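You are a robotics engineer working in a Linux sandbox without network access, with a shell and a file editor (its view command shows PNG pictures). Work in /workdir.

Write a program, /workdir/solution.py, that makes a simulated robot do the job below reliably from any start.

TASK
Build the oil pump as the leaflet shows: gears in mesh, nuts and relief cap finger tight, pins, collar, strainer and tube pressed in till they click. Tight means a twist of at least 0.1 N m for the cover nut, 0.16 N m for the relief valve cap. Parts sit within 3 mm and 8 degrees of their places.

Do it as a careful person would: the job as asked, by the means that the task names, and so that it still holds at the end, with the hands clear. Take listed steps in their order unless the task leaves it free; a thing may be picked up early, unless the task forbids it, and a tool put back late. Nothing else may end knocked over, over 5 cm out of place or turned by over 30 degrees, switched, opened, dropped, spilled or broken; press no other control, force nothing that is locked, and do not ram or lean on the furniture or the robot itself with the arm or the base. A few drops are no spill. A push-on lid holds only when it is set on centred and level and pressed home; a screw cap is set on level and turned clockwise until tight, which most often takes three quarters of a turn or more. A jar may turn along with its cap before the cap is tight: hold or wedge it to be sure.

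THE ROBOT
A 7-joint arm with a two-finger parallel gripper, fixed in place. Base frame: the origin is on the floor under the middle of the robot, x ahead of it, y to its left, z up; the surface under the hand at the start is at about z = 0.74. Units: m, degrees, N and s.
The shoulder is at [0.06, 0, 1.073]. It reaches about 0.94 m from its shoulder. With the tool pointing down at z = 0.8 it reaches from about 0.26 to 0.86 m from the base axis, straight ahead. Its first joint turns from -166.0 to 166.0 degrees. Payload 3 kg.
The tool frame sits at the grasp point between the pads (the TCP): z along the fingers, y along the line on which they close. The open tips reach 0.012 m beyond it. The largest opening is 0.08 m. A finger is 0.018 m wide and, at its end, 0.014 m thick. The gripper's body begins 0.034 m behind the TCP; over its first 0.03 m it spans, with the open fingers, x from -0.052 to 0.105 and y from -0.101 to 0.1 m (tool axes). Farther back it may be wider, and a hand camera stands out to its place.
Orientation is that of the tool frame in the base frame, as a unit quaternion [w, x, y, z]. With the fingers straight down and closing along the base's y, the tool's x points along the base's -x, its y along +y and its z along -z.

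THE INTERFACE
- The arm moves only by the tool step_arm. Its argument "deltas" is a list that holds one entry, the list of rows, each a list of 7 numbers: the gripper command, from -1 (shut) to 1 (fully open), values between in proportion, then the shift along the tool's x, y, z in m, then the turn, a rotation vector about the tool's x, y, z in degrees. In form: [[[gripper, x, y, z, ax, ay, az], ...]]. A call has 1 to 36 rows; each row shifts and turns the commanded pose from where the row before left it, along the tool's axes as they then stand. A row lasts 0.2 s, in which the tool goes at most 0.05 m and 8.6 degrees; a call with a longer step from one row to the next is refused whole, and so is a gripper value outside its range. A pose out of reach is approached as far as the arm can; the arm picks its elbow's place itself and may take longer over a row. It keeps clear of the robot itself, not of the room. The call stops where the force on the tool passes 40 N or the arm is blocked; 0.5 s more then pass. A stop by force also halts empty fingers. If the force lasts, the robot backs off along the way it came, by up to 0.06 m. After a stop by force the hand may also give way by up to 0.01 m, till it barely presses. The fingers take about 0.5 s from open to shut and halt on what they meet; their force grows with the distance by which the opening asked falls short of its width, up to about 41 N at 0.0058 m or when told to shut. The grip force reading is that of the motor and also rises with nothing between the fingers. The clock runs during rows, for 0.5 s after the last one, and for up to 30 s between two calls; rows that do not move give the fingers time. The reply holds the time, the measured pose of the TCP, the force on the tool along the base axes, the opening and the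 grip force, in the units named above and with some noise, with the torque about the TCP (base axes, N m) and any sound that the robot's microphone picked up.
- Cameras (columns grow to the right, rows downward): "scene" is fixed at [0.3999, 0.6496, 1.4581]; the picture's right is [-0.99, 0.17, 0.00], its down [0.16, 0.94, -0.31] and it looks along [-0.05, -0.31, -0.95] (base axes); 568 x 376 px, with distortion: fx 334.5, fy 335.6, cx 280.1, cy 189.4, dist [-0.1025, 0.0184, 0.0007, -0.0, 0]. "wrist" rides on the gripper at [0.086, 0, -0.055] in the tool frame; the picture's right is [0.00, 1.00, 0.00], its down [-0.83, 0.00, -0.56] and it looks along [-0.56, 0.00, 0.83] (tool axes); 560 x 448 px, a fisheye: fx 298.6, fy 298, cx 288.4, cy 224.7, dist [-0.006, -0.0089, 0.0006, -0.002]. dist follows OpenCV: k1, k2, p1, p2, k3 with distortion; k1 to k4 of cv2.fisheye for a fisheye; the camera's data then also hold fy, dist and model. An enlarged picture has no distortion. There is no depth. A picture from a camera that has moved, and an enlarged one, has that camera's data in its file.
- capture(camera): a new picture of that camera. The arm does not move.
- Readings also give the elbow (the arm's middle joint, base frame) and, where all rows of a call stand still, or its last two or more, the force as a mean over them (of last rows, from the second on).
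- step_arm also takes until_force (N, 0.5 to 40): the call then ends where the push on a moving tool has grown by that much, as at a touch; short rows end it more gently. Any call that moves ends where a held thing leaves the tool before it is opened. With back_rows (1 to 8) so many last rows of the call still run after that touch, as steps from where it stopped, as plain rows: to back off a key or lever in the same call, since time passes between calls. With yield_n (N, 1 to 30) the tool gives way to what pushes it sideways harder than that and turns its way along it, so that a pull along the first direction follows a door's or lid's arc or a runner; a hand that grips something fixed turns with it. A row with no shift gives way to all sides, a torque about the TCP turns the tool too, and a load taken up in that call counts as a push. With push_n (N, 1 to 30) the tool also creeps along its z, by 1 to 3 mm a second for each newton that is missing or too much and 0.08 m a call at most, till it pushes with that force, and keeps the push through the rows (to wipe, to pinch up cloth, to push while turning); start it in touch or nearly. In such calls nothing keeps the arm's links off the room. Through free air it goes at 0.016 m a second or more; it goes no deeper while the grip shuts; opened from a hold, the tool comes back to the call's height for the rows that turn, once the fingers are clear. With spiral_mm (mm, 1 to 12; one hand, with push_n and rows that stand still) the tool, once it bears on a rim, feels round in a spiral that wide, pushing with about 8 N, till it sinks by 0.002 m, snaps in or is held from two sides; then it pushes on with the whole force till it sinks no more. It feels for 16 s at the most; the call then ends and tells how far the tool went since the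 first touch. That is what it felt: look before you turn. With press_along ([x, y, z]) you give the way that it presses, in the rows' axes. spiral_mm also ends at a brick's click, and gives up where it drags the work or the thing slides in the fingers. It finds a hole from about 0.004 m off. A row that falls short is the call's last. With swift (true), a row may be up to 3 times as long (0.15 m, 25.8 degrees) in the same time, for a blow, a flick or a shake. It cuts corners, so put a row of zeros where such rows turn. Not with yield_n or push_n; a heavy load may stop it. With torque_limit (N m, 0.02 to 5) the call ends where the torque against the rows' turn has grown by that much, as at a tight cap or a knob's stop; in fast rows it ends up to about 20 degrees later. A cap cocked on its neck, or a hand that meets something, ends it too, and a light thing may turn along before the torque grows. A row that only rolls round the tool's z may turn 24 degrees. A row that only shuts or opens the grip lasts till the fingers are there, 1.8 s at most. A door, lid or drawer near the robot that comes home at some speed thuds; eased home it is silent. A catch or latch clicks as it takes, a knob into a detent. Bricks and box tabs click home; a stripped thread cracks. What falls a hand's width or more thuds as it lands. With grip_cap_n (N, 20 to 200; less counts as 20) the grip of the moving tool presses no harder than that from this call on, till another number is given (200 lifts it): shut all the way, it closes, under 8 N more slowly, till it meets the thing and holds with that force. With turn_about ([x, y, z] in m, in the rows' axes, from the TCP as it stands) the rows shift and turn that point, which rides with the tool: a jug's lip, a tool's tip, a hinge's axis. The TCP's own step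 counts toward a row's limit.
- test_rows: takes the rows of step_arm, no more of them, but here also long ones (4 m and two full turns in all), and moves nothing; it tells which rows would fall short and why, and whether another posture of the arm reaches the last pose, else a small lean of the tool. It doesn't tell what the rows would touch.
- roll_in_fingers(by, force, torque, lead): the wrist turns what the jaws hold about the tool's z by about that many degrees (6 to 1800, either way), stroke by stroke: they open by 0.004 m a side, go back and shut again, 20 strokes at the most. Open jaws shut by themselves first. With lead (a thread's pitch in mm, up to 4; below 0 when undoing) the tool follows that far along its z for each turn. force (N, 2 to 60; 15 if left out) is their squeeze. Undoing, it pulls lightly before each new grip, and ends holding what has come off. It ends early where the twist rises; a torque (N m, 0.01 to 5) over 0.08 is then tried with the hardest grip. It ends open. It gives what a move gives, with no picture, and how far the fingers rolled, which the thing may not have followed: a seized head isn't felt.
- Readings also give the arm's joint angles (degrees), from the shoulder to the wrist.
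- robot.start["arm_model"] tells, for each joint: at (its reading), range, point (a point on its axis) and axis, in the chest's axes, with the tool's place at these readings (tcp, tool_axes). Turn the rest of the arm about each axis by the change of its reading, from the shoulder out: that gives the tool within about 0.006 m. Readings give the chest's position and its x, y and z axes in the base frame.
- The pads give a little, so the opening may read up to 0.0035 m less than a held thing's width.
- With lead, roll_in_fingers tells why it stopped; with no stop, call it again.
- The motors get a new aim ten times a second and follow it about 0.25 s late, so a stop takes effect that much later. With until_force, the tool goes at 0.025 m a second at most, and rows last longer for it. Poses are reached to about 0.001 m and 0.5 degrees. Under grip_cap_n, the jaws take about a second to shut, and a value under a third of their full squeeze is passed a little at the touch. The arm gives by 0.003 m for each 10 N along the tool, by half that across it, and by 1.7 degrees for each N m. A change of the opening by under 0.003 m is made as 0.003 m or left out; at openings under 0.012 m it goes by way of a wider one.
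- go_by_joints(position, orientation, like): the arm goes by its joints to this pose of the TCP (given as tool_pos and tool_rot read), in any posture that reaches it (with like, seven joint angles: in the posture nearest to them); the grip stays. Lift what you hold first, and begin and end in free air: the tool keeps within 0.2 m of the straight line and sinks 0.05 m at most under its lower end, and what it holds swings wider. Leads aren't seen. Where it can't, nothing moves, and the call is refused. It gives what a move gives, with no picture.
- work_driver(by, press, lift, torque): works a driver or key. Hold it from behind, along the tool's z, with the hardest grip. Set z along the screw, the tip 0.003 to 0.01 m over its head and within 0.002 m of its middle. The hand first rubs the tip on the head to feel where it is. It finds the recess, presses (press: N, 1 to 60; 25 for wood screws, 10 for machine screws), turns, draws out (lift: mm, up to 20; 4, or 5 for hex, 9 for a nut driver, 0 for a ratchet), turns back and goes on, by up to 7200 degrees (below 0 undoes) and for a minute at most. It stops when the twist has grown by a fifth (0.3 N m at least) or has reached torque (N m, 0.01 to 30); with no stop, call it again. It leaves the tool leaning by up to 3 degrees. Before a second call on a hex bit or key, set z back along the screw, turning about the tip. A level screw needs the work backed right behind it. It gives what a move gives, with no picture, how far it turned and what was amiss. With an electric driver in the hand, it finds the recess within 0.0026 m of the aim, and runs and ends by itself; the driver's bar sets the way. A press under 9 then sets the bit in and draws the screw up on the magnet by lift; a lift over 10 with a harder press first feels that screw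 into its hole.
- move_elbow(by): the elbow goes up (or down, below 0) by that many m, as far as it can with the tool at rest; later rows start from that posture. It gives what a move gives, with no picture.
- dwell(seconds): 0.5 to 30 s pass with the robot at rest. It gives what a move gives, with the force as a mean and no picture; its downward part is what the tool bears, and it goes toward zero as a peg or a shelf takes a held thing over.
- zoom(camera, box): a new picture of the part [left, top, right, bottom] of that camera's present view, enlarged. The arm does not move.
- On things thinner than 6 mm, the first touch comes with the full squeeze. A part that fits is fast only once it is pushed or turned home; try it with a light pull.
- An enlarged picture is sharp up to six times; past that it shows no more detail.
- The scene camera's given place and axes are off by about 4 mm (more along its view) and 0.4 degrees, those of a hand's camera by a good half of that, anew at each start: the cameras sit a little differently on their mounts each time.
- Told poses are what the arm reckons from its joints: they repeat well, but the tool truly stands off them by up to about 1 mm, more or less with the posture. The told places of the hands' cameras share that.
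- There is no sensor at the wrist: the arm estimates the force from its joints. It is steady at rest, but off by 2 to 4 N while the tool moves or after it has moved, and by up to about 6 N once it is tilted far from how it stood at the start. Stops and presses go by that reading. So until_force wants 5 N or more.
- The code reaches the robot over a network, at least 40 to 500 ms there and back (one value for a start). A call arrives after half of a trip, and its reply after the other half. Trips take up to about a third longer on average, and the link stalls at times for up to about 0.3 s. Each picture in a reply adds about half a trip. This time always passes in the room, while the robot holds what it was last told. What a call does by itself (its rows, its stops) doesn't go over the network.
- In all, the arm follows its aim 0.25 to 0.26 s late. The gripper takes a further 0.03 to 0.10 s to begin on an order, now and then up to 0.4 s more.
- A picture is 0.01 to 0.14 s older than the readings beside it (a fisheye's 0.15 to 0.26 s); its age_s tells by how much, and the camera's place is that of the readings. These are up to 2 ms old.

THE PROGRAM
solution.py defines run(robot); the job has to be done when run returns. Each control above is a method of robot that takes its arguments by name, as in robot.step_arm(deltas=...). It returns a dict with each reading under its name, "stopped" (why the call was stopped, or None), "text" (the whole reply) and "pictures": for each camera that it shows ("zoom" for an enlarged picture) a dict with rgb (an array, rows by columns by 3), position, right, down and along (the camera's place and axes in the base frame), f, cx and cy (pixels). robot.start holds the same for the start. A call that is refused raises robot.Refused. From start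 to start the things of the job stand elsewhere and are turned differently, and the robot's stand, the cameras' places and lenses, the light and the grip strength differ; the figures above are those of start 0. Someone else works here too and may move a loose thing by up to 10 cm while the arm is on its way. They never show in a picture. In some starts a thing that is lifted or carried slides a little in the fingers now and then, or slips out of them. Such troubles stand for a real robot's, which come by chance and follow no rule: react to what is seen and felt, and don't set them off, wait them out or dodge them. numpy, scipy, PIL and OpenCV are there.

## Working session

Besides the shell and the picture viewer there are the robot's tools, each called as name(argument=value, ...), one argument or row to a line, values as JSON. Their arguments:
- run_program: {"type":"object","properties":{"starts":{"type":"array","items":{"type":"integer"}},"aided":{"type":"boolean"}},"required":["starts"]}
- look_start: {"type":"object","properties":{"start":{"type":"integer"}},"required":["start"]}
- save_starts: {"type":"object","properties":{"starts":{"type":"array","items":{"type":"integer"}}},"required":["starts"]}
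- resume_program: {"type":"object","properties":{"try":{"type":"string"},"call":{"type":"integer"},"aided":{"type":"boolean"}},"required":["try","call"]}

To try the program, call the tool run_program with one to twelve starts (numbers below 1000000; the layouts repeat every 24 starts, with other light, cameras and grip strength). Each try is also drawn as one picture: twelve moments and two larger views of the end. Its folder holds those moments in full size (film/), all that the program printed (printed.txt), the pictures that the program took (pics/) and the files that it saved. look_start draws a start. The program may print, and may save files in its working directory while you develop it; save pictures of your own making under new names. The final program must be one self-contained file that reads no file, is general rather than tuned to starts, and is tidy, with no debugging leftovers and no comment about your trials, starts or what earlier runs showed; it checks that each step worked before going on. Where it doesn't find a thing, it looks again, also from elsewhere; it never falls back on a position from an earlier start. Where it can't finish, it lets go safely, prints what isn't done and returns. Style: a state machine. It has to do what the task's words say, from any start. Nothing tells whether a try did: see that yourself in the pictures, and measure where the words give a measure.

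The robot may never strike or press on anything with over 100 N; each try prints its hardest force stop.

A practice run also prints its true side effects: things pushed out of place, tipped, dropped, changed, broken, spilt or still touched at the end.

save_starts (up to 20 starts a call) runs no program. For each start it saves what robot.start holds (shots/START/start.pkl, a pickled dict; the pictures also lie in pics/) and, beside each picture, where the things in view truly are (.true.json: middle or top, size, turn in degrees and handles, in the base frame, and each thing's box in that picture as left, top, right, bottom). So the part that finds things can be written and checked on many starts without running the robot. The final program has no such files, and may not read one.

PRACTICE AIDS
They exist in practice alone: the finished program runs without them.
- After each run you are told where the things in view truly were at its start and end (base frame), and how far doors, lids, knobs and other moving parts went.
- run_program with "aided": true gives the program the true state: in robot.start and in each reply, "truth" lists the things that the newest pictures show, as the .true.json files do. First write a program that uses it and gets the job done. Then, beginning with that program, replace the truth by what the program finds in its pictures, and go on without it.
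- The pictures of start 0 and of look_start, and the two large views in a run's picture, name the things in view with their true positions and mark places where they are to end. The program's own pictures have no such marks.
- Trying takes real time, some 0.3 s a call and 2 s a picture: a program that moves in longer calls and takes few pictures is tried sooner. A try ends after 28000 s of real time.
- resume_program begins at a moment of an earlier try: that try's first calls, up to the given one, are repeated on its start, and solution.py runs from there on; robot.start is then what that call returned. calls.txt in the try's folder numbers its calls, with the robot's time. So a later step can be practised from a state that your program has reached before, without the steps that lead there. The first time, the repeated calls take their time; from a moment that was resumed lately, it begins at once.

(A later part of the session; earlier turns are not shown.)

```bash
cd /workdir; cat dev/src/00_head.py dev/src/55_scene.py dev/src/60_job.py
```

```text
"""Builds the gear oil pump of the leaflet. Lengths are in mm, angles in degrees, forces in N."""
import copy
import itertools
from collections import Counter
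from dataclasses import dataclass, field
from enum import Enum
from functools import cached_property, lru_cache

import cv2
import numpy as np
from scipy.ndimage import binary_erosion
from scipy.optimize import linear_sum_assignment
from scipy.spatial.transform import Rotation

# ---------------------------------------------------------------- poses (4 x 4 matrices)

X, Y, Z = np.eye(3)


def unit(v):
    return v / np.maximum(np.linalg.norm(v, axis=-1, keepdims=True), 1e-12)


def pose(rotation=np.eye(3), position=(0, 0, 0)):
    T = np.eye(4)
    T[:3, :3], T[:3, 3] = rotation, position
    return T


def shift(x=0.0, y=0.0, z=0.0):
    return pose(position=(x, y, z))


def turn(axis, degrees):
    return pose(cv2.Rodrigues(np.radians(degrees) * np.asarray(axis, float))[0])


def inverse(T):
    return pose(T[:3, :3].T, -T[:3, :3].T @ T[:3, 3])


def apply(T, points):
    return np.asarray(points, float) @ T[:3, :3].T + T[:3, 3]


def rotation_vector(R):
    return Rotation.from_matrix(R[:3, :3]).as_rotvec(degrees=True)


def angle_between(a, b):
    return np.degrees(np.arctan2(np.linalg.norm(np.cross(a, b)), np.dot(a, b)))


def swing(a, b):
    """The smallest rotation that takes direction a to direction b."""
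    axis = np.cross(a, b)
    if np.linalg.norm(axis) < 1e-9:
        axis = np.cross(a, X if abs(a[0]) < 0.9 else Y)
    return turn(unit(axis), angle_between(a, b))


def about(point, rotation):
    return shift(*point) @ rotation @ shift(*-np.asarray(point))


def wrap(angle, period=360.0):
    return (angle + period / 2) % period - period / 2


def heading(v):
    return np.degrees(np.arctan2(v[1], v[0]))


def level(degrees):
    return np.array([np.cos(np.radians(degrees)), np.sin(np.radians(degrees)), 0.0])


# ---------------------------------------------------------------- moving about and looking

class Trouble(Exception):
    """A step did not go as planned."""


def expect(condition, trouble):
    if not condition:
        raise Trouble(trouble)


BENCH = 740.0
NO_LOAD = np.empty((0, 3))


class Workplace:
    """What is known of the bench, and the moves and looks that rest on it."""

    def __init__(self, arm):
        self.arm, self.kinematics = arm, arm.kinematics
        self.ground = self.space = self.planner = self.body = self.hold = None
        self.furniture = []     # the leaflet and the boards
        self.loose = []         # the parts that lie about
        self.fitted = []        # the parts on the pump, with their poses in the body's frame
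        self.ruled_out = []     # finds that a closer look did not bear out

    @property
    def pump(self):
        return [self.body] + [Thing(part.name, self.body.pose @ part.pose) for part in self.fitted] if self.body else []

    def things(self, but=None):
        return [thing for thing in self.furniture + self.pump + self.loose if thing is not but]

    def held(self, view):
        return [Thing(self.hold.name, view.tool @ self.hold.pose)] if self.hold else []

    def hiders(self, view, but=None):
        """What may be in the way of a look at the pump, as (shape, pose)."""
        things = self.pump + self.held(view) + hand_things(view.tool, view.opening)
        return [(thing.shape, thing.pose) for thing in things if thing.name != but]

    def map_bench(self, ground, unknown=0):
        self.ground, self.space = ground, Space(ground, self.kinematics, unknown)
        self.planner = Planner(self.space)

    def travel(self, tool, joints):
        """Goes to a pose in free air by a way that is clear."""
        arm, space = self.arm, self.space
        space.fill(self.things())
        aside, turned = np.hypot(*(tool - arm.aim)[:2, 3]), np.linalg.norm(rotation_vector(tool @ inverse(arm.aim)))
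        if aside > 10 or turned > 10:
            load, opening = self.hold.load if self.hold else NO_LOAD, max(arm.opening, arm.asked)
            for spare in (8, 50, 100):
                first, last = (raised(T, max(space.travel_rise(T, opening, load) + spare, 0)) for T in (arm.aim, tool))
                expect(arm.move(first), 'the arm was stopped on its way')
                end = self.kinematics.solve(last, joints, 0)
                way = end is not None and self.planner.way(arm.joints, end, opening, load)
                if way:
                    break
            else:
                self.planner.failed.append(tool)
                raise Trouble('there is no clear way for the arm')
            stops = [self.kinematics.forward(q)[0] for q in way[:-1]] + [last]
            expect(all(map(arm.jump, stops, way)), 'the arm was stopped on its way')
        expect(arm.move(tool), 'the arm was stopped on its way')

    def hover(self, stance, height):
        """Goes to that height over a stance."""
        tool = raised(stance.tool, height)
        joints = self.kinematics.solve(tool, stance.joints, 0)
        self.travel(tool, stance.joints if joints is None else joints)

    def viewpoints(self, point, distance, sides):
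        """Options (cost, tool, None) that show the point from that far, for each side (yaw, elevation)."""
        for yaw, elevation in sides:
            R = tool_down(yaw, 60 - elevation)[:3, :3]
            eye = point + distance * (np.cos(np.radians(elevation)) * level(yaw) + np.sin(np.radians(elevation)) * Z)
            yield (90 - elevation) / 40, pose(R, eye - R @ self.arm.camera.mount[:3, 3]), None

    def look(self, point, distance, size, sides=tuple(itertools.product(range(0, 360, 30), (88, 74, 60)))):
        """A view of size mm around the point, from the handiest of the sides; None if the arm reaches none."""
        self.space.fill(self.things())
        options = [o for o in self.viewpoints(point, distance, sides) if self.space.travel_rise(o[1], 80, NO_LOAD) < 0]
        for stance in self.planner.stances(options, self.arm.joints, 12)[:1]:
            self.travel(stance.tool, stance.joints)
            return self.snap(point, size)
        return None

    def snap(self, point, size):
        self.arm.rest()
        return self.arm.picture(point, size)

    def overview(self, point):
        """A wide view from high above; needs no map."""
        options = self.viewpoints(point, 560, itertools.product(range(0, 360, 30), (88, 76)))
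        stances = [Stance(tool, q, cost + self.kinematics.strain(q) + np.abs(q - self.arm.joints).max() / 200)
                   for cost, tool, _ in options for q in self.kinematics.postures(tool)]
        if stances:
            stance = min(stances, key=lambda stance: stance.cost)
            self.arm.jump(stance.tool, stance.joints)
        return self.snap(point, 1100)

    def bench_axes(self):
        """The middle of the mat's front edge, and the directions along that edge and away from the robot."""
        outline = np.c_[self.ground.outline, np.full(4, self.ground.table)]
        edges = [(a + b) / 2 for a, b in zip(outline, np.roll(outline, 1, axis=0))]
        front = min(edges, key=lambda middle: np.hypot(*middle[:2]))
        away = unit(outline.mean(0) - front)
        return front, np.cross(Z, away), away

    def find_furniture(self):
        """Finds the mat, the leaflet and the body in wide views."""
        arm = self.arm
        arm.move(raised(arm.aim, max(BENCH + 380 - arm.aim[2, 3], 0)))
        ahead = heading(arm.tool[:3, 3] - self.kinematics.shoulder)
        views = [self.overview(self.kinematics.shoulder * [1, 1, 0] + 580 * level(ahead) + BENCH * Z)]
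        self.ground = Ground(BENCH, views)
        front, along, away = self.bench_axes()
        middle = front + 230 * away - along * (front @ along)
        points = sorted((middle + side * along for side in (-240, 0, 280)),
                        key=lambda point: np.linalg.norm(point - arm.tool[:3, 3]))
        views += [self.overview(point) for point in points[1:]]
        self.map_bench(Ground(BENCH, views), unknown=95)
        self.furniture, self.body = [], None
        leaflet = find_large('leaflet', views, [], self.ground)
        self.furniture = [leaflet] if leaflet else []
        self.body = find_large('body', views, self.furniture, self.ground)
        expect(self.body, 'the pump body is not to be seen')
        return views

    def calibrate_camera(self):
        """Corrects the camera from close views of the body, and measures the bench's height by it."""
        centre, views = self.body.centre, []
        outward = heading(centre - self.kinematics.shoulder)
        for yaw, elevation, distance in ((270, 70, 280), (20, 80, 300), (90, 80, 300), (180, 62, 240)):
            sides = [(outward + yaw + offset, elevation) for offset in (0, 25, -25)]
            views += filter(None, [self.look(centre, distance, 210, sides)])
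        self.arm.set_opening(PAD_GAP)
        pads = self.snap(apply(self.arm.tool, [0, 0, -5]), 80)
        self.arm.set_opening(80)
        self.body = Thing('body', calibrate(self.arm.camera, self.body.pose, views, pads))
        self.ground.table = self.body.pose[2, 3]

    def tiles(self, rows=(110, 310)):
        """Views that cover the bench in reach, one after the other."""
        front, along, away = self.bench_axes()
        front -= along * (front @ along)
        sides = np.arange(-480, 601, 180)[::int(np.sign(-self.arm.tool[:3, 3] @ along)) or 1]
        for k, depth in enumerate(rows):
            for side in sides[::1 if k % 2 == 0 else -1]:
                point = front + depth * away + side * along
                if self.ground.margin(point) > 0 and np.hypot(*(point - self.kinematics.shoulder)[:2]) < 920:
                    yield from filter(None, [self.look(point, 440, 380)])

    def survey(self):
        """Finds all that is on the bench."""
        overviews = self.find_furniture()
        self.calibrate_camera()
        tiles = list(self.tiles())
        self.furniture = [climb(self.ground.lower(leaflet), [Evidence(v, [], self.ground) for v in overviews + tiles])
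                          for leaflet in self.furniture]
        boards = max((self.find_boards(names, overviews, tiles) for names in itertools.permutations(BOARDS)),
                     key=lambda boards: sum(board.quality for board in boards))
        self.furniture += boards
        self.ground.lay(boards + [self.body])
        for _ in range(2):
            self.loose += detect(self.missing(seat.name for seat in SEATS), tiles, self.things(), self.ground)
        self.map_bench(self.ground)

    def find_boards(self, names, overviews, tiles):
        """The boards, found in that order in the wide views and fitted to the closer ones either way round."""
        boards = []
        for name in names:
            known = self.things() + boards
            rough = find_large(name, overviews, known, self.ground)
            if rough:
                evidences = [Evidence(view, known, self.ground) for view in tiles if view.sees(rough.centre, -60)]
                hiders = {evidence.view: evidence.hiders() for evidence in evidences}
                poses = [relocate(rough.shape, rough.pose @ turn(Z, flip), list(hiders), 21, 8, hiders.get)
                         for flip in (0, 180)]
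                boards.append(max((judge(Thing(name, T), evidences) for T in poses), key=lambda board: board.quality))
        return boards

    def follow_body(self):
        """Measures the body's place anew from where the hand is; tells whether it was still about there."""
        view = self.snap(self.body.centre, 200)
        hiders = self.hiders(view, but='body')
        T = relocate(self.body.shape, self.body.pose, [view], 4, 1.5, lambda _: hiders)
        if edge_support(self.body.shape, T, [view], lambda _: hiders) > 0.55:
            self.body.pose = T
            return True
        return False

    def find_body_again(self):
        view = self.look(self.body.centre, 440, 420)
        body = view and find_large('body', [view], self.furniture + self.held(view), self.ground)
        expect(body, 'the pump body is not to be seen')
        poses = [relocate(body.shape, T, [view], 10, 5) for T in (self.body.pose, body.pose)]
        self.body = Thing('body', max(poses, key=lambda T: edge_support(body.shape, T, [view])))
        self.ground.lay(self.ground.boards + [self.body])

    def looks_round(self, point, distance, size, turns, elevations=(80, 68)):
        """Views of a point from sides that lie these turns from the present one, or as near to them as may be."""
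        for yaw in heading(self.arm.tool[:3, 0]) + np.array(turns):
            tries = (itertools.product(yaw + np.array(offsets), elevations)
                     for offsets in ((0, 25, -25), (50, -50, 80, -80), (110, -110, 145, -145, 180)))
            yield from itertools.islice(filter(None, (self.look(point, distance, size, sides) for sides in tries)), 1)

    def missing(self, needed):
        return list((Counter(needed) - Counter(thing.name for thing in self.loose)).elements())

    def take_stock(self, views, needed):
        """Forgets the parts whose places the views show bare, and finds those of the needed ones that are missing."""
        for evidence in (Evidence(view, self.furniture + self.pump, self.ground) for view in views):
            self.loose = [thing for thing in self.loose if not evidence.denies(thing)]
        self.loose += detect(self.missing(needed), views, self.things(), self.ground, self.ruled_out)

    def check_pump(self, needed):
        """Looks for missing parts beside the pump and on top of it; gives what may lie on it, however doubtful."""
        views = list(self.looks_round(self.body.centre, 290, 290, (0, 90, 180, 270)))
        self.take_stock(views, needed)
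        finds = [find_on_pump(name, views, self.pump, self.ground) for name in sorted(set(self.missing(needed)))]
        finds = [part for part in finds if part.quality > 0.2 and not among(part, self.ruled_out)]
        self.loose += [part for part in finds if part.quality > 0.3]
        return finds

    def hunt(self, needed, last_seen):
        """Looks for missing parts: where one was last seen, at the pump, all over, and at last for all of them anew."""
        self.ground.lay(self.ground.boards + self.pump)
        for distance, size in ((240, 170), (380, 340)):
            if last_seen is not None and self.missing(needed):
                point = np.r_[last_seen[:2], self.ground.table + 10]
                self.take_stock(list(self.looks_round(point, distance, size, (0, 100))), needed)
        on_pump = self.check_pump(needed) if self.missing(needed) else []
        if self.missing(needed):
            self.take_stock(list(self.tiles((50, 210, 370))), needed)
        if needed[0] not in (part.name for part in self.loose):
            tiles = list(self.tiles())
            self.loose = detect(needed, tiles, self.furniture + self.pump, self.ground, self.ruled_out, least=0.4)
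            self.loose += [part for part in on_pump if part.name in self.missing(needed)]


# ---------------------------------------------------------------- the job

State = Enum('State', 'SURVEY SEARCH CHOOSE APPROACH GRASP SET_DOWN ALIGN INSERT PRESS SCREW CHECK RECOVER FINISH END')
Purpose = Enum('Purpose', 'FIT STAND SHIFT')
PATIENCE = 36   # picks, searches and setbacks that one step may take


class Job:
    """The state machine. Each state is the method of its name, and gives the state that comes next."""

    def __init__(self, robot):
        self.arm = Arm(robot)
        self.place = Workplace(self.arm)
        self.hand, self.fitter = Hand(self.place), Fitter(self.place)
        self.surveyed = False
        self.part = self.purpose = self.pick = None     # the part in work, what for it is picked up, and how
        self.last_seen = None                           # where a part went missing
        self.efforts = Counter()                        # what the present step has taken so far
        self.height = None                              # the part's height on its seat, once it is left there
        self.fast = False                               # whether it has clicked or come up tight

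    def run(self):
        state = State.SURVEY
        while state is not State.END:
            state = self.advance(state)

    def advance(self, state):
        try:
            return getattr(self, state.name.lower())()
        except Exception as trouble:
            print(f'{state.name}: {trouble}')
            if state is State.FINISH:
                return State.END
            return State.RECOVER if self.spend('setbacks') else State.FINISH

    def spend(self, effort):
        """Counts an effort; tells whether the step is still worth going on with."""
        self.efforts[effort] += 1
        return sum(self.efforts.values()) <= PATIENCE

    @property
    def remaining(self):
        return SEATS[len(self.place.fitted):]

    @property
    def seat(self):
        return self.remaining[0]

    @property
    def needed(self):
        return [seat.name for seat in self.remaining]

    def candidates(self):
        parts = [part for part in self.place.loose if part.name == self.seat.name]
        return sorted(parts, key=lambda part: np.linalg.norm(part.centre - self.place.body.centre))

    def plan(self, part, purpose, without=None):
        """A pick of the part for that purpose, or None."""
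        place, near = self.place, self.arm.joints
        place.space.fill([thing for thing in place.things(but=part) if thing is not without])
        if purpose is Purpose.FIT:
            return place.planner.to_fit(part, self.seat, self.fitter.goals(self.seat), near)
        return (place.planner.to_stand if purpose is Purpose.STAND else place.planner.to_shift)(part, near)

    def hemmed_in(self):
        """Loose parts beside the pump that the hand will no longer get at when their turn comes."""
        place = self.place
        for part in place.loose:
            if part.name in self.needed and np.linalg.norm(part.centre - place.body.centre) < 160:
                before = self.remaining[:self.needed.index(part.name)]
                coming = [Thing(seat.name, place.body.pose @ shift(*seat.at, seat.home)) for seat in before]
                place.space.fill(place.furniture + place.pump + coming)
                if coming and not place.planner.to_shift(part, self.arm.joints):
                    yield part

    def blockers(self):
        """Loose parts that keep the hand from the part that is due."""
        for part in self.candidates():
            others = sorted(self.place.loose, key=lambda other: np.linalg.norm(other.centre - part.centre))[1:5]
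            yield from (other for other in others if self.plan(part, Purpose.SHIFT, without=other))

    def options(self):
        """What to pick up next and what for, the best first."""
        if not self.efforts:
            yield from ((part, Purpose.SHIFT) for part in self.hemmed_in())
        for purpose in Purpose:
            yield from ((part, purpose) for part in self.candidates())
        yield from ((part, Purpose.SHIFT) for part in self.blockers())

    def survey(self):
        self.place.survey()
        self.surveyed = True
        return State.SEARCH if self.place.missing(self.needed) else State.CHOOSE

    def search(self):
        place, seat = self.place, self.seat
        if not self.spend('searches'):
            return State.FINISH
        self.arm.set_opening(80)
        place.hunt(self.needed, self.last_seen)
        self.last_seen = None
        for part in self.candidates():
            *at, height = (inverse(place.body.pose) @ upright(part))[:3, 3]
            if np.hypot(*np.subtract(at, seat.at)) < 3 and lean_of(upright(part)) < 10 and height < seat.entry:
                place.loose.remove(part)
                self.height, self.fast = height, seat.drops_in
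        if self.height is not None and seat.name in place.missing(self.needed):
            return State.CHECK
        self.height = None
        return State.CHOOSE if self.candidates() else State.FINISH

    def look_again(self, part):
        """Forgets the part, so that the search finds it anew."""
        self.place.loose.remove(part)
        self.last_seen = part.centre
        return State.SEARCH

    def slid_far(self):
        """Measures the hold; tells whether the part has slid too far for that. A third time, the picture is doubted."""
        return self.hand.inspect() < 0.3 and self.efforts['slides'] < 2 and self.spend('slides')

    def choose(self):
        if not self.remaining:
            return State.FINISH
        if not self.candidates():
            return State.SEARCH
        for self.part, self.purpose in self.options():
            self.pick = self.plan(self.part, self.purpose)
            if self.pick:
                return State.APPROACH if self.spend('picks') else State.FINISH
        parts = self.candidates()
        return self.look_again(parts[self.efforts['searches'] % len(parts)])

    def approach(self):
        for _ in range(2):
            seen = self.hand.sight(self.part, self.pick)
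            if seen is None:
                self.place.ruled_out.append(self.part)
                return self.look_again(self.part)
            self.part.pose = seen.pose
            self.pick = self.plan(self.part, self.purpose)
            if self.pick is None:
                return State.CHOOSE
            if np.abs(self.pick.joints - self.arm.joints).max() < 40:
                break
        return State.GRASP

    def grasp(self):
        if not self.hand.grasp(self.part, self.pick):
            self.place.planner.failed.append(self.pick.tool)
            return self.look_again(self.part)
        if self.slid_far():
            self.hand.put_back(self.pick)
            self.last_seen = self.part.centre
            return State.SEARCH
        return State.ALIGN if self.purpose is Purpose.FIT else State.SET_DOWN

    def set_down(self):
        self.hand.put_away(self.part.centre, self.purpose is Purpose.STAND, lean_of(upright(self.part)) > 135)
        return State.CHOOSE

    def align(self):
        if self.fitter.hover(self.seat, 85):
            if not self.place.follow_body():
                self.hand.check_hold()
                self.place.find_body_again()
                raise Trouble('the pump body was not where it had been')
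            if self.seat.name == 'sprocket':
                self.fitter.find_square()
            if self.fitter.hover(self.seat, 14) and not self.slid_far() and self.fitter.hover(self.seat, 14):
                return State.INSERT
        self.purpose = Purpose.STAND
        return State.SET_DOWN

    def insert(self):
        seat, clicks, width = self.seat, self.arm.clicks, self.place.hold.width
        height = self.fitter.insert(seat)
        self.hand.check_hold()
        self.height, self.fast = height, self.arm.clicks > clicks if seat.clicks else seat.drops_in
        if seat.thread:
            self.height, self.place.hold = seat.held_to, None
            return State.SCREW
        self.hand.let_go(width + 9)
        return State.CHECK if self.fast else State.PRESS

    def press(self):
        clicks = self.arm.clicks
        self.fitter.press(self.seat, self.height)
        self.fast = self.fast or self.arm.clicks > clicks or self.efforts['presses'] >= 2
        return State.CHECK if self.spend('presses') else State.FINISH

    def screw(self):
        self.fast = self.fitter.screw(self.seat, self.height)
        return State.CHECK if self.spend('turns') else State.FINISH

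    def check(self):
        place, seat = self.place, self.seat
        part = self.fitter.examine(seat)
        if part.quality < 0.72 and seat.hidden:
            part = Thing(seat.name, shift(*seat.at, seat.home))
        elif part.quality < 0.5:
            self.height, self.last_seen = None, apply(place.body.pose, [*seat.at, seat.home])
            return State.SEARCH
        self.height = part.pose[2, 3]
        if self.fast and self.height < seat.highest:
            place.fitted.append(Thing(seat.name, pose(part.pose[:3, :3], (*seat.at, seat.home))))
            self.height, self.efforts = None, Counter()
            return State.CHOOSE
        if not seat.drops_in:
            return State.PRESS if seat.clicks else State.SCREW
        self.part, self.purpose, self.height = Thing(seat.name, place.body.pose @ part.pose), Purpose.FIT, None
        self.pick = self.plan(self.part, self.purpose)
        if self.pick is None or not self.spend('picks'):
            return State.FINISH
        place.loose.append(self.part)
        place.hover(self.pick, 60)
        return State.GRASP

    def recover(self):
        arm, place = self.arm, self.place
        arm.rest()
        if self.hand.lost_hold:
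            seat, (*at, _) = self.seat, apply(inverse(place.body.pose), arm.tool[:3, 3])
            if self.purpose is Purpose.FIT and np.hypot(*np.subtract(at, seat.at)) < 15:
                self.height, self.fast = seat.entry, seat.drops_in
            self.last_seen, place.hold = arm.tool[:3, 3], None
            arm.move(raised(arm.tool, 40))
            return State.SEARCH
        arm.move(raised(arm.tool, 40), 10)
        if not self.surveyed:
            return State.SURVEY
        if place.hold is None:
            return State.CHOOSE if self.height is None else State.CHECK
        if self.purpose is Purpose.FIT and self.efforts['setbacks'] % 3 == 0:
            self.purpose = Purpose.STAND
        return State.ALIGN if self.purpose is Purpose.FIT else State.SET_DOWN

    def finish(self):
        print('Not done: ' + ', '.join(self.needed) if self.remaining else 'The pump is built.')
        if self.place.hold and not self.hand.lost_hold:
            self.hand.put_away(self.arm.tool[:3, 3])
        self.arm.move(raised(self.arm.tool, 100), 15)
        self.arm.set_opening(80)
        return State.END


def run(robot):
    Job(robot).run()
```

```bash
cd /workdir; cat dev/src/35_find.py
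```

```text
# ---------------------------------------------------------------- finding things in pictures

@dataclass(eq=False)
class Thing:
    name: str
    pose: np.ndarray
    quality: float = 1.0

    @property
    def shape(self):
        return SHAPES[self.name]

    @property
    def centre(self):
        return apply(self.pose, self.shape.centre)

    @property
    def axis(self):
        return self.pose[:3, 2]


def hand_things(tool, opening):
    fingers = [Thing('finger', tool @ turn(Z, side) @ shift(y=opening / 2)) for side in (0, 180)]
    return fingers + [Thing('palm', tool)]


def silhouette(thing, view, origin=(0, 0), size=None):
    """The thing's outline, filled, in the picture or in a window of it."""
    mask = np.zeros((view.size if size is None else size)[::-1], np.uint8)
    pixels = np.clip(view.project(apply(thing.pose, thing.shape.piece_points)) - origin, -4000, 4000)
    for piece in np.split(np.round(8 * pixels).astype(np.int32), thing.shape.piece_ends):
        cv2.fillConvexPoly(mask, cv2.convexHull(piece), 1, shift=3)
    return mask


def grown(mask, pixels):
    side = 2 * max(int(round(pixels)), 1) + 1
    return cv2.dilate(mask, cv2.getStructuringElement(cv2.MORPH_ELLIPSE, (side, side)))


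def window(thing, view, margin):
    """Origin and size of the picture's part that holds the thing, with a margin in pixels."""
    pixels = np.clip(view.project(apply(thing.pose, thing.shape.piece_points)), -600, 1200)
    low = np.floor(pixels.min(0) - margin).astype(int)
    return low, np.ceil(pixels.max(0) + margin).astype(int) - low + 1


def cut(image, origin, size):
    """A window of the image; zero where it sticks out."""
    part = np.zeros(size[::-1], np.float32)
    (x0, y0), (x1, y1) = np.maximum(origin, 0), np.minimum(origin + size, image.shape[::-1])
    if x1 > x0 and y1 > y0:
        part[y0 - origin[1]:y1 - origin[1], x0 - origin[0]:x1 - origin[0]] = image[y0:y1, x0:x1]
    return part


class Evidence:
    """Which pixels of a view speak for a thing of some colour (1), against it (-1) or tell nothing (0)."""

    def __init__(self, view, known, ground):
        self.view, self.tallies = view, {}
        self.occluders = [t for t in known if t not in ground.boards and view.sees(t.centre, -t.shape.radius)]
        self.occluders += hand_things(view.tool, view.opening)
        self.open = np.ones(view.size[::-1], np.int8)
        labels = [Thing('label', board.pose @ shift(y=board.shape.low[1])) for board in ground.boards]
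        for thing in self.occluders + [label for label in labels if view.sees(label.centre, -40)]:
            fringe = 14 * view.scale(thing.centre) if thing.name == 'leaflet' else 2
            self.open[grown(silhouette(thing, view), min(fringe, 30)) > 0] = 0
        rows, columns = np.mgrid[0:view.size[1]:4, 0:view.size[0]:4]
        spots = view.on_plane(np.c_[columns.ravel(), rows.ravel()] + 1.5, ground.table)
        on_bench = ground.margin(spots) > 3
        for thing in known:
            if thing.name == 'leaflet':
                along, behind, _ = apply(inverse(thing.pose), spots).T
                on_bench &= (np.abs(along) > 230) | (behind < 0)
        self.bench = cv2.resize(on_bench.reshape(rows.shape).astype(np.float32), tuple(view.size.tolist())) > 0.5

    def votes(self, colour):
        if colour not in self.tallies:
            region = self.open if colour == 'white' else self.open * self.bench
            against = region * ~self.view.shows(HIGHLIGHTS[colour]) if colour in HIGHLIGHTS else region
            self.tallies[colour] = np.where(self.view.shows(colour), region, -against)
        return self.tallies[colour]

    def denies(self, thing):
        """Whether the view shows plainly that the thing is not there."""
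        if not self.view.sees(thing.centre, thing.shape.radius):
            return False
        return self.votes(KINDS[thing.name].colour)[silhouette(thing, self.view) > 0].mean() < -0.6

    def hiders(self):
        return [(thing.shape, thing.pose) for thing in self.occluders]


def agreement(votes, mask, rim):
    """How well a filled outline, with the rim around it, matches the votes at each place: 1 at best."""
    own, other = np.maximum(votes, 0), np.maximum(-votes, 0)
    hits, misses, spill = (cv2.matchTemplate(a, b.astype(np.float32), cv2.TM_CCORR)
                           for a, b in ((own, mask), (other, mask), (own, rim)))
    return hits / (0.85 * (hits + misses) + 0.15 * mask.sum() + spill + 1e-3)


def template(thing, view):
    width = np.clip(0.25 * thing.shape.radius, 3, 12) * view.scale(thing.centre)
    origin, size = window(thing, view, width + 2)
    mask = silhouette(thing, view, origin, size)
    return origin, size, mask, grown(mask, width) - grown(mask, 1)


def slide(thing, view, votes, reach):
    """The thing moved level to where its outline fits the votes best, within reach (pixels); and how well."""
    origin, size, mask, rim = template(thing, view)
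    reach = np.ceil(np.broadcast_to(reach, 2)).astype(int)
    scores = agreement(cut(votes, origin - reach, size + 2 * reach), mask, rim)
    _, best, _, place = cv2.minMaxLoc(scores)
    centre = view.on_plane(view.project(thing.centre) + place - reach, thing.centre[2])[0]
    return Thing(thing.name, shift(*(centre - thing.centre)) @ thing.pose, best)


def attitudes(name):
    """The ways in which a thing of that kind may lie about."""
    kind = KINDS[name]
    for tilt in kind.tilts:
        period = kind.period if tilt % 180 == 0 else 180 if tilt == 90 and kind.reversible else 360
        for yaw in np.arange(0, period or 1, 12 if period < 90 else 15):
            yield turn(Z, yaw) @ turn(Y if name != 'leaflet' else X, tilt)


def on_floor(name, attitude):
    """The pose of a part in that attitude, its middle over the origin and its lowest point just above it."""
    R = pose(attitude[:3, :3])
    return shift(*-apply(R, SHAPES[name].centre)[:2], 0.3 - apply(R, SHAPES[name].hull)[:, 2].min()) @ R


def proposals(name, evidence, ground, rivals=()):
    """Rough poses for such a thing: one for each tilt at each patch of its colour.

    A patch is left out where two of the rival views show it better.
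    """
    view, shape, kind = evidence.view, SHAPES[name], KINDS[name]
    votes = evidence.votes(kind.colour)
    patches = cv2.morphologyEx((votes > 0).astype(np.uint8), cv2.MORPH_OPEN, np.ones((3, 3), np.uint8))
    _, _, boxes, _ = cv2.connectedComponentsWithStats(patches)
    thin, medium, long = np.sort(shape.high - shape.low)
    least = medium * (thin if name in PARTS else long / 2)
    found = []
    for left, top, width, height, area in boxes[1:]:
        middle = (left + width / 2, top + height / 2)
        spot = view.on_plane(middle, ground.table + 15)[0]
        better = sum(rival.margin(spot) > view.margin(spot) for rival in rivals)
        if area < 0.3 * least * view.scale(spot) ** 2 or better > 1:
            continue
        best = {}
        for attitude in attitudes(name):
            thing = Thing(name, attitude)
            for _ in range(2):
                place = view.on_plane(middle, max(thing.centre[2], ground.table))[0]
                thing = ground.lower(Thing(name, shift(*(place - thing.centre)) @ thing.pose))
            spare = np.abs(np.array([width, height]) - window(thing, view, 0)[1])
            thing = slide(thing, view, votes, spare / 2 + 3)
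            tilt = round(angle_between(attitude[:3, 2], Z))
            if tilt not in best or thing.quality > best[tilt].quality:
                best[tilt] = thing
        for thing in best.values():
            if thing.quality > 0.4:
                found += [slide(rest, view, votes, 4) for rest in resting_poses(thing, ground)]
    return found


def resting_poses(thing, ground):
    """How the thing may rest at about this place: one way on even ground, several at an edge."""
    rests, shape = [ground.lower(thing)], thing.shape
    if thing.name not in PARTS or np.ptp(ground.height(apply(thing.pose, 1.2 * shape.hull - 0.2 * shape.centre))) == 0:
        return rests
    for offset in [np.zeros(3)] + [3 * level(angle) for angle in range(0, 360, 90)]:
        rest = ground.settle(Thing(thing.name, shift(*offset) @ thing.pose))
        if all(angle_between(rest.axis, t.axis) >= 6 or abs(rest.centre[2] - t.centre[2]) >= 3 for t in rests):
            rests.append(rest)
    return rests


def judge(thing, evidences):
    """Sets the thing's quality, 0 to 1, from how its outline, edges and brightness bear out in the views."""
    kind, fills, shades, weights = KINDS[thing.name], [], [], []
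    for evidence in evidences:
        origin, size, mask, rim = template(thing, evidence.view)
        votes = cut(evidence.votes(kind.colour), origin, size)
        seen = np.abs(votes[mask > 0]).sum() / max(mask.sum(), 1)
        if seen > 0.25:
            fills.append(agreement(votes, mask, rim).item())
            bare = mask * cut(evidence.open, origin, size) > 0
            shades.append(np.median(cut(evidence.view.shade, origin, size)[bare]))
            weights.append(seen ** 2)
    hiders = {evidence.view: evidence.hiders() for evidence in evidences}
    support = edge_support(thing.shape, thing.pose, list(hiders), hiders.get)
    if not fills:
        return Thing(thing.name, thing.pose, 0.5 * support)
    shade = np.average(shades, weights=weights)
    off_shade = max(kind.shade[0] - shade, shade - kind.shade[1], 0)
    return Thing(thing.name, thing.pose, np.average(fills, weights=weights) * np.sqrt(support) * np.exp(-2 * off_shade))


def right_way_round(thing, views, occluders):
    """Of the poses in which the part looks nearly the same, the one that its telling detail bears out best."""
    if thing.name not in TWINS:
        return thing
    detail, twins = TWINS[thing.name]
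    poses = [thing.pose @ twin for twin in twins]
    return Thing(thing.name, max(poses, key=lambda T: edge_support(detail, T, views, occluders)), thing.quality)


def refine(thing, evidences, ground):
    """Fits a roughly placed part to the edges in the views that show it best."""
    evidences = [e for e in evidences if e.view.sees(thing.centre, -thing.shape.radius / 3)]
    evidences.sort(key=lambda e: -e.view.scale(thing.centre) * max(e.view.margin(thing.centre), 1) ** 0.3)
    evidences = evidences[:4]
    hiders = {evidence.view: evidence.hiders() for evidence in evidences}
    views, shape, T, period = list(hiders), thing.shape, thing.pose, KINDS[thing.name].period
    step = 60 / shape.radius
    stages = [((2, 2, 0, 0, 0, 9 if thing.axis[2] < 0.95 or period == 360 else 0), np.eye(3))]
    if 0 < period < 360:
        stages.insert(0, ((1, 1, 0, 0, 0, period / 2), T[:3, :3]))
    for ranges, axes in stages:
        poses = nearby(T, apply(T, shape.centre), ranges, (1, 1, 1, 1, 1, step), axes)
        T = poses[search(shape, poses, views, 0.5, hiders.get).argmax()]
    reaches = (2.5, 1.5, 1, 0.7, 0.5)
    T = fit(shape, T, views, reaches, (30, 30, 30 if len(views) > 1 else 0.1, 30, 30, 60), occluders=hiders.get)
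    free = right_way_round(Thing(thing.name, T), views, hiders.get)
    rest = ground.settle(free)
    afloat = np.linalg.norm(rest.centre - free.centre)
    rest.pose = fit(shape, rest.pose, views, reaches[1:], RESTING, occluders=hiders.get)
    rest, free = judge(rest, evidences), judge(free, evidences)
    free.quality *= np.interp(afloat, (3, 9), (0.93, 0.8))
    return max(rest, free, key=lambda t: t.quality)


def climb(thing, evidences):
    """Shifts and turns a large thing on the table while the match of its outline improves."""
    def match(T):
        total = 0
        for evidence in evidences:
            votes = evidence.votes(KINDS[thing.name].colour)
            total += votes[silhouette(Thing(thing.name, T), evidence.view) > 0].sum()
        return total

    T, best = thing.pose, match(thing.pose)
    for size in thing.shape.radius * np.array([0.2, 0.1, 0.05, 0.02, 0.01]):
        angle = np.degrees(size / thing.shape.radius)
        for _ in range(12):
            moves = [shift(*size * level(a)) for a in range(0, 360, 45)]
            moves += [about(T[:3, 3], turn(Z, a)) for a in (angle, -angle)]
            scores = [match(move @ T) for move in moves]
            if max(scores) <= best:
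                break
            T, best = moves[int(np.argmax(scores))] @ T, max(scores)
    return Thing(thing.name, T, best)


def find_large(name, views, known, ground):
    """Finds the body, a board or the leaflet in wide views."""
    evidences = [Evidence(view, known, ground) for view in views]
    rough = sorted((t for e in evidences for t in proposals(name, e, ground)), key=lambda t: -t.quality)[:3]
    starts = [Thing(name, t.pose @ turn(Z, spin)) for t in rough for spin in ([0, 180] if name == 'body' else [0])]
    if name == 'leaflet':
        starts = [ground.lower(Thing(name, shift(*t.centre) @ turn(Z, heading(t.centre) - 90) @ turn(X, 60)
                                      @ shift(*-t.shape.centre))) for t in rough]
    if not starts:
        return None
    found = (judge(climb(thing, evidences), evidences) for thing in starts)
    return max(found, key=lambda thing: thing.quality)


def alike(a, b, distance=4.0):
    same_axis = angle_between(a.axis, b.axis) < 15 or KINDS[a.name].reversible and angle_between(a.axis, -b.axis) < 15
    same_turn = KINDS[a.name].period < 360 or angle_between(a.pose[:3, 0], b.pose[:3, 0]) < 20
    return np.linalg.norm(a.centre - b.centre) < distance and same_axis and same_turn


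def among(thing, ruled_out):
    """Whether such a find has been ruled out twice."""
    return sum(other.name == thing.name and alike(thing, other) for other in ruled_out) >= 2


def overlap(a, b):
    small, large = sorted((a, b), key=lambda thing: thing.shape.radius)
    if np.linalg.norm(a.centre - b.centre) > a.shape.radius + b.shape.radius:
        return False
    inner = small.shape.centre + 0.7 * (small.shape.skin - small.shape.centre)
    return (large.shape.contains(apply(inverse(large.pose) @ small.pose, inner)).mean() > 0.1
            or np.linalg.norm(a.centre - b.centre) < 0.6 * small.shape.radius)


def detect(wanted, views, known, ground, ruled_out=(), least=0.5):
    """Finds the wanted parts (a name for each piece) in the views, beside the known things: large ones first."""
    found = []
    for large in (True, False):
        names = [name for name in wanted if (SHAPES[name].radius > 26) == large]
        evidences = [Evidence(view, known + found, ground) for view in views]
        candidates = [thing for name in sorted(set(names)) for thing in
                      candidates_for(name, 3 + 3 * names.count(name), evidences, ground) if thing.quality > least]
        found += assign(names, [thing for thing in candidates if not among(thing, ruled_out)])
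    return found


def candidates_for(name, most, evidences, ground):
    views = [evidence.view for evidence in evidences]
    distinct = []
    for thing in sorted((t for e in evidences for t in proposals(name, e, ground, views)), key=lambda t: -t.quality):
        if not any(alike(thing, other, 2.0) for other in distinct):
            distinct.append(thing)
    judged = sorted((judge_roughly(thing, evidences) for thing in distinct[:3 * most]), key=lambda t: -t.quality)
    return [refine(thing, evidences, ground) for thing in judged[:most]]


def find_on_pump(name, views, pump, ground):
    """Finds a part that has come to rest on the pump, by edges that the pump itself doesn't account for."""
    shape, shapes = SHAPES[name], [(thing.shape, thing.pose) for thing in pump]
    hiders = {view.apart_from(shapes): shapes + [(t.shape, t.pose) for t in hand_things(view.tool, view.opening)]
              for view in views}
    views, ticks = list(hiders), sorted(np.arange(-90, 91, 2.5), key=abs)
    spots = apply(pump[0].pose, list(itertools.product(ticks, ticks, [0])))
    spots = spots[ground.height(spots) > ground.table + 12]
    rough = []
    for attitude in attitudes(name):
        poses = np.tile(on_floor(name, attitude), (len(spots), 1, 1))
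        hull = apply(poses[0], shape.hull[::len(shape.hull) // 150 + 1])
        poses[:, :2, 3] += spots[:, :2]
        poses[:, 2, 3] += np.max(ground.height(spots[:, None] + hull) - hull[:, 2], axis=1)
        scores = search(shape, poses, views, 1.3, most=60)
        rough += [Thing(name, poses[k], scores[k]) for k in np.argsort(-scores)[:3]]
    found = []
    rough.sort(key=lambda thing: -thing.quality)
    best_of_each_tilt = {round(angle_between(thing.axis, Z)): thing for thing in reversed(rough)}
    for thing in dict.fromkeys([*rough[:16], *best_of_each_tilt.values()]):
        T = fit(shape, thing.pose, views, (4, 3, 2, 1.5, 1, 0.7, 0.5), occluders=hiders.get)
        thing = right_way_round(Thing(name, T), views, hiders.get)
        sunk = ground.lower(thing).centre[2] - thing.centre[2]
        thing.quality = search(shape, [thing.pose], views, 0.5, hiders.get)[0] * np.interp(sunk, (5, 9), (1, 0.4))
        found.append(thing)
    return max(found, key=lambda thing: thing.quality)


def assign(names, candidates):
    """Gives each name at most one candidate and each place at most one name, for the best total quality."""
    places = []
    for thing in sorted(candidates, key=lambda t: -t.quality):
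        place = next((place for place in places if overlap(thing, next(iter(place.values())))), None)
        if place is None:
            places.append({thing.name: thing})
        else:
            place.setdefault(thing.name, thing)
    gains = np.array([[place[name].quality if name in place else 0 for place in places] for name in names])
    rows, columns = linear_sum_assignment(gains.reshape(len(names), len(places)), maximize=True)
    return [places[column][names[row]] for row, column in zip(rows, columns) if gains[row, column] > 0]


def judge_roughly(thing, evidences):
    """The thing with its outline's mean agreement in all views that show it as its quality."""
    scores = [slide(thing, e.view, e.votes(KINDS[thing.name].colour), 3).quality
              for e in evidences if e.view.sees(thing.centre, thing.shape.radius / 2)]
    return Thing(thing.name, thing.pose, np.mean([thing.quality] + scores))


def height_patch(thing, origin, margin=4):
    """The first cell of a mm grid that covers the thing, counted from the origin, and its heights on that grid."""
    points = apply(thing.pose, thing.shape.fine_skin) - origin
    cells = np.round(points[:, :2]).astype(int)
    low = cells.min(0) - margin
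    heights = np.zeros((cells.max(0) - low + margin + 1)[::-1], np.uint8)
    np.maximum.at(heights, tuple((cells - low).T[::-1]), np.clip(np.ceil(points[:, 2]), 0, 255).astype(np.uint8))
    return low, cv2.morphologyEx(heights, cv2.MORPH_CLOSE, np.ones((5, 5), np.uint8))


def stamp(chart, low, patch):
    """Raises a height map to a patch."""
    x0, y0 = np.maximum(low, 0)
    part = chart[y0:max(low[1] + patch.shape[0], 0), x0:max(low[0] + patch.shape[1], 0)]
    np.maximum(part, patch[y0 - low[1]:, x0 - low[0]:][:part.shape[0], :part.shape[1]], out=part)


class Ground:
    """The bench's top: its height, the outline of its mat and the things on it that parts may lie on."""

    def __init__(self, table, views):
        self.table = table
        points = []
        for view in views:
            mat = (view.shows('mat') & (view.shade > -0.8)).astype(np.uint8)
            _, labels, stats, _ = cv2.connectedComponentsWithStats(cv2.erode(mat, np.ones((3, 3), np.uint8)))
            large = 1 + np.flatnonzero(stats[1:, 4] > 0.2 * stats[1:, 4].max(initial=0))
            points.append(view.on_plane(np.argwhere(np.isin(labels, large))[:, ::-1], table))
        self.outline = cv2.boxPoints(cv2.minAreaRect(np.vstack(points)[:, :2].astype(np.float32))).astype(float)
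        self.lay([])

    def margin(self, points):
        """How far inside the mat's outline each point lies."""
        sides = unit(np.roll(self.outline, -1, axis=0) - self.outline)
        inward = sides[:, ::-1] * [-1, 1]
        inward *= np.sign((self.outline.mean(0) - self.outline[0]) @ inward[0])
        return (np.asarray(points)[..., :2] @ inward.T - np.sum(self.outline * inward, axis=1)).min(-1)

    def lay(self, things):
        """Draws the height map anew, with these things in it."""
        self.boards = [thing for thing in things if thing.name in BOARDS]
        self.corner = self.outline.min(0) - 50
        self.relief = np.zeros(np.ceil(np.ptp(self.outline, axis=0) + 100).astype(int)[::-1], np.uint8)
        for thing in things:
            stamp(self.relief, *height_patch(thing, [*self.corner, self.table]))

    def height(self, points):
        cells = np.clip(np.round(points[..., :2] - self.corner).astype(int), 0, np.array(self.relief.shape[::-1]) - 1)
        return self.table + self.relief[cells[..., 1], cells[..., 0]]

    def lower(self, thing):
        """The thing raised or lowered until it just touches the ground."""
        points = apply(thing.pose, thing.shape.hull)
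        floor = self.height(points) if thing.name in PARTS else self.table
        return Thing(thing.name, shift(z=np.max(floor - points[:, 2])) @ thing.pose, thing.quality)

    def settle(self, thing):
        """The thing lowered and tipped as far as its weight would tip it."""
        def weight_point(t):
            return apply(t.pose, t.shape.weight_point)

        thing = self.lower(thing)
        side = unit(np.cross(Z, thing.axis))
        axes = [side, -side] if abs(thing.axis[2]) < 0.7 else [level(a) for a in range(0, 360, 30)]
        for angle in (4, 1):
            for _ in range(12):
                tipped = [self.lower(Thing(thing.name, about(weight_point(thing), turn(axis, angle)) @ thing.pose,
                                           thing.quality)) for axis in axes]
                lowest = min(tipped, key=lambda t: weight_point(t)[2])
                if weight_point(lowest)[2] > weight_point(thing)[2] - 0.005 * angle:
                    break
                thing = lowest
        return thing
```

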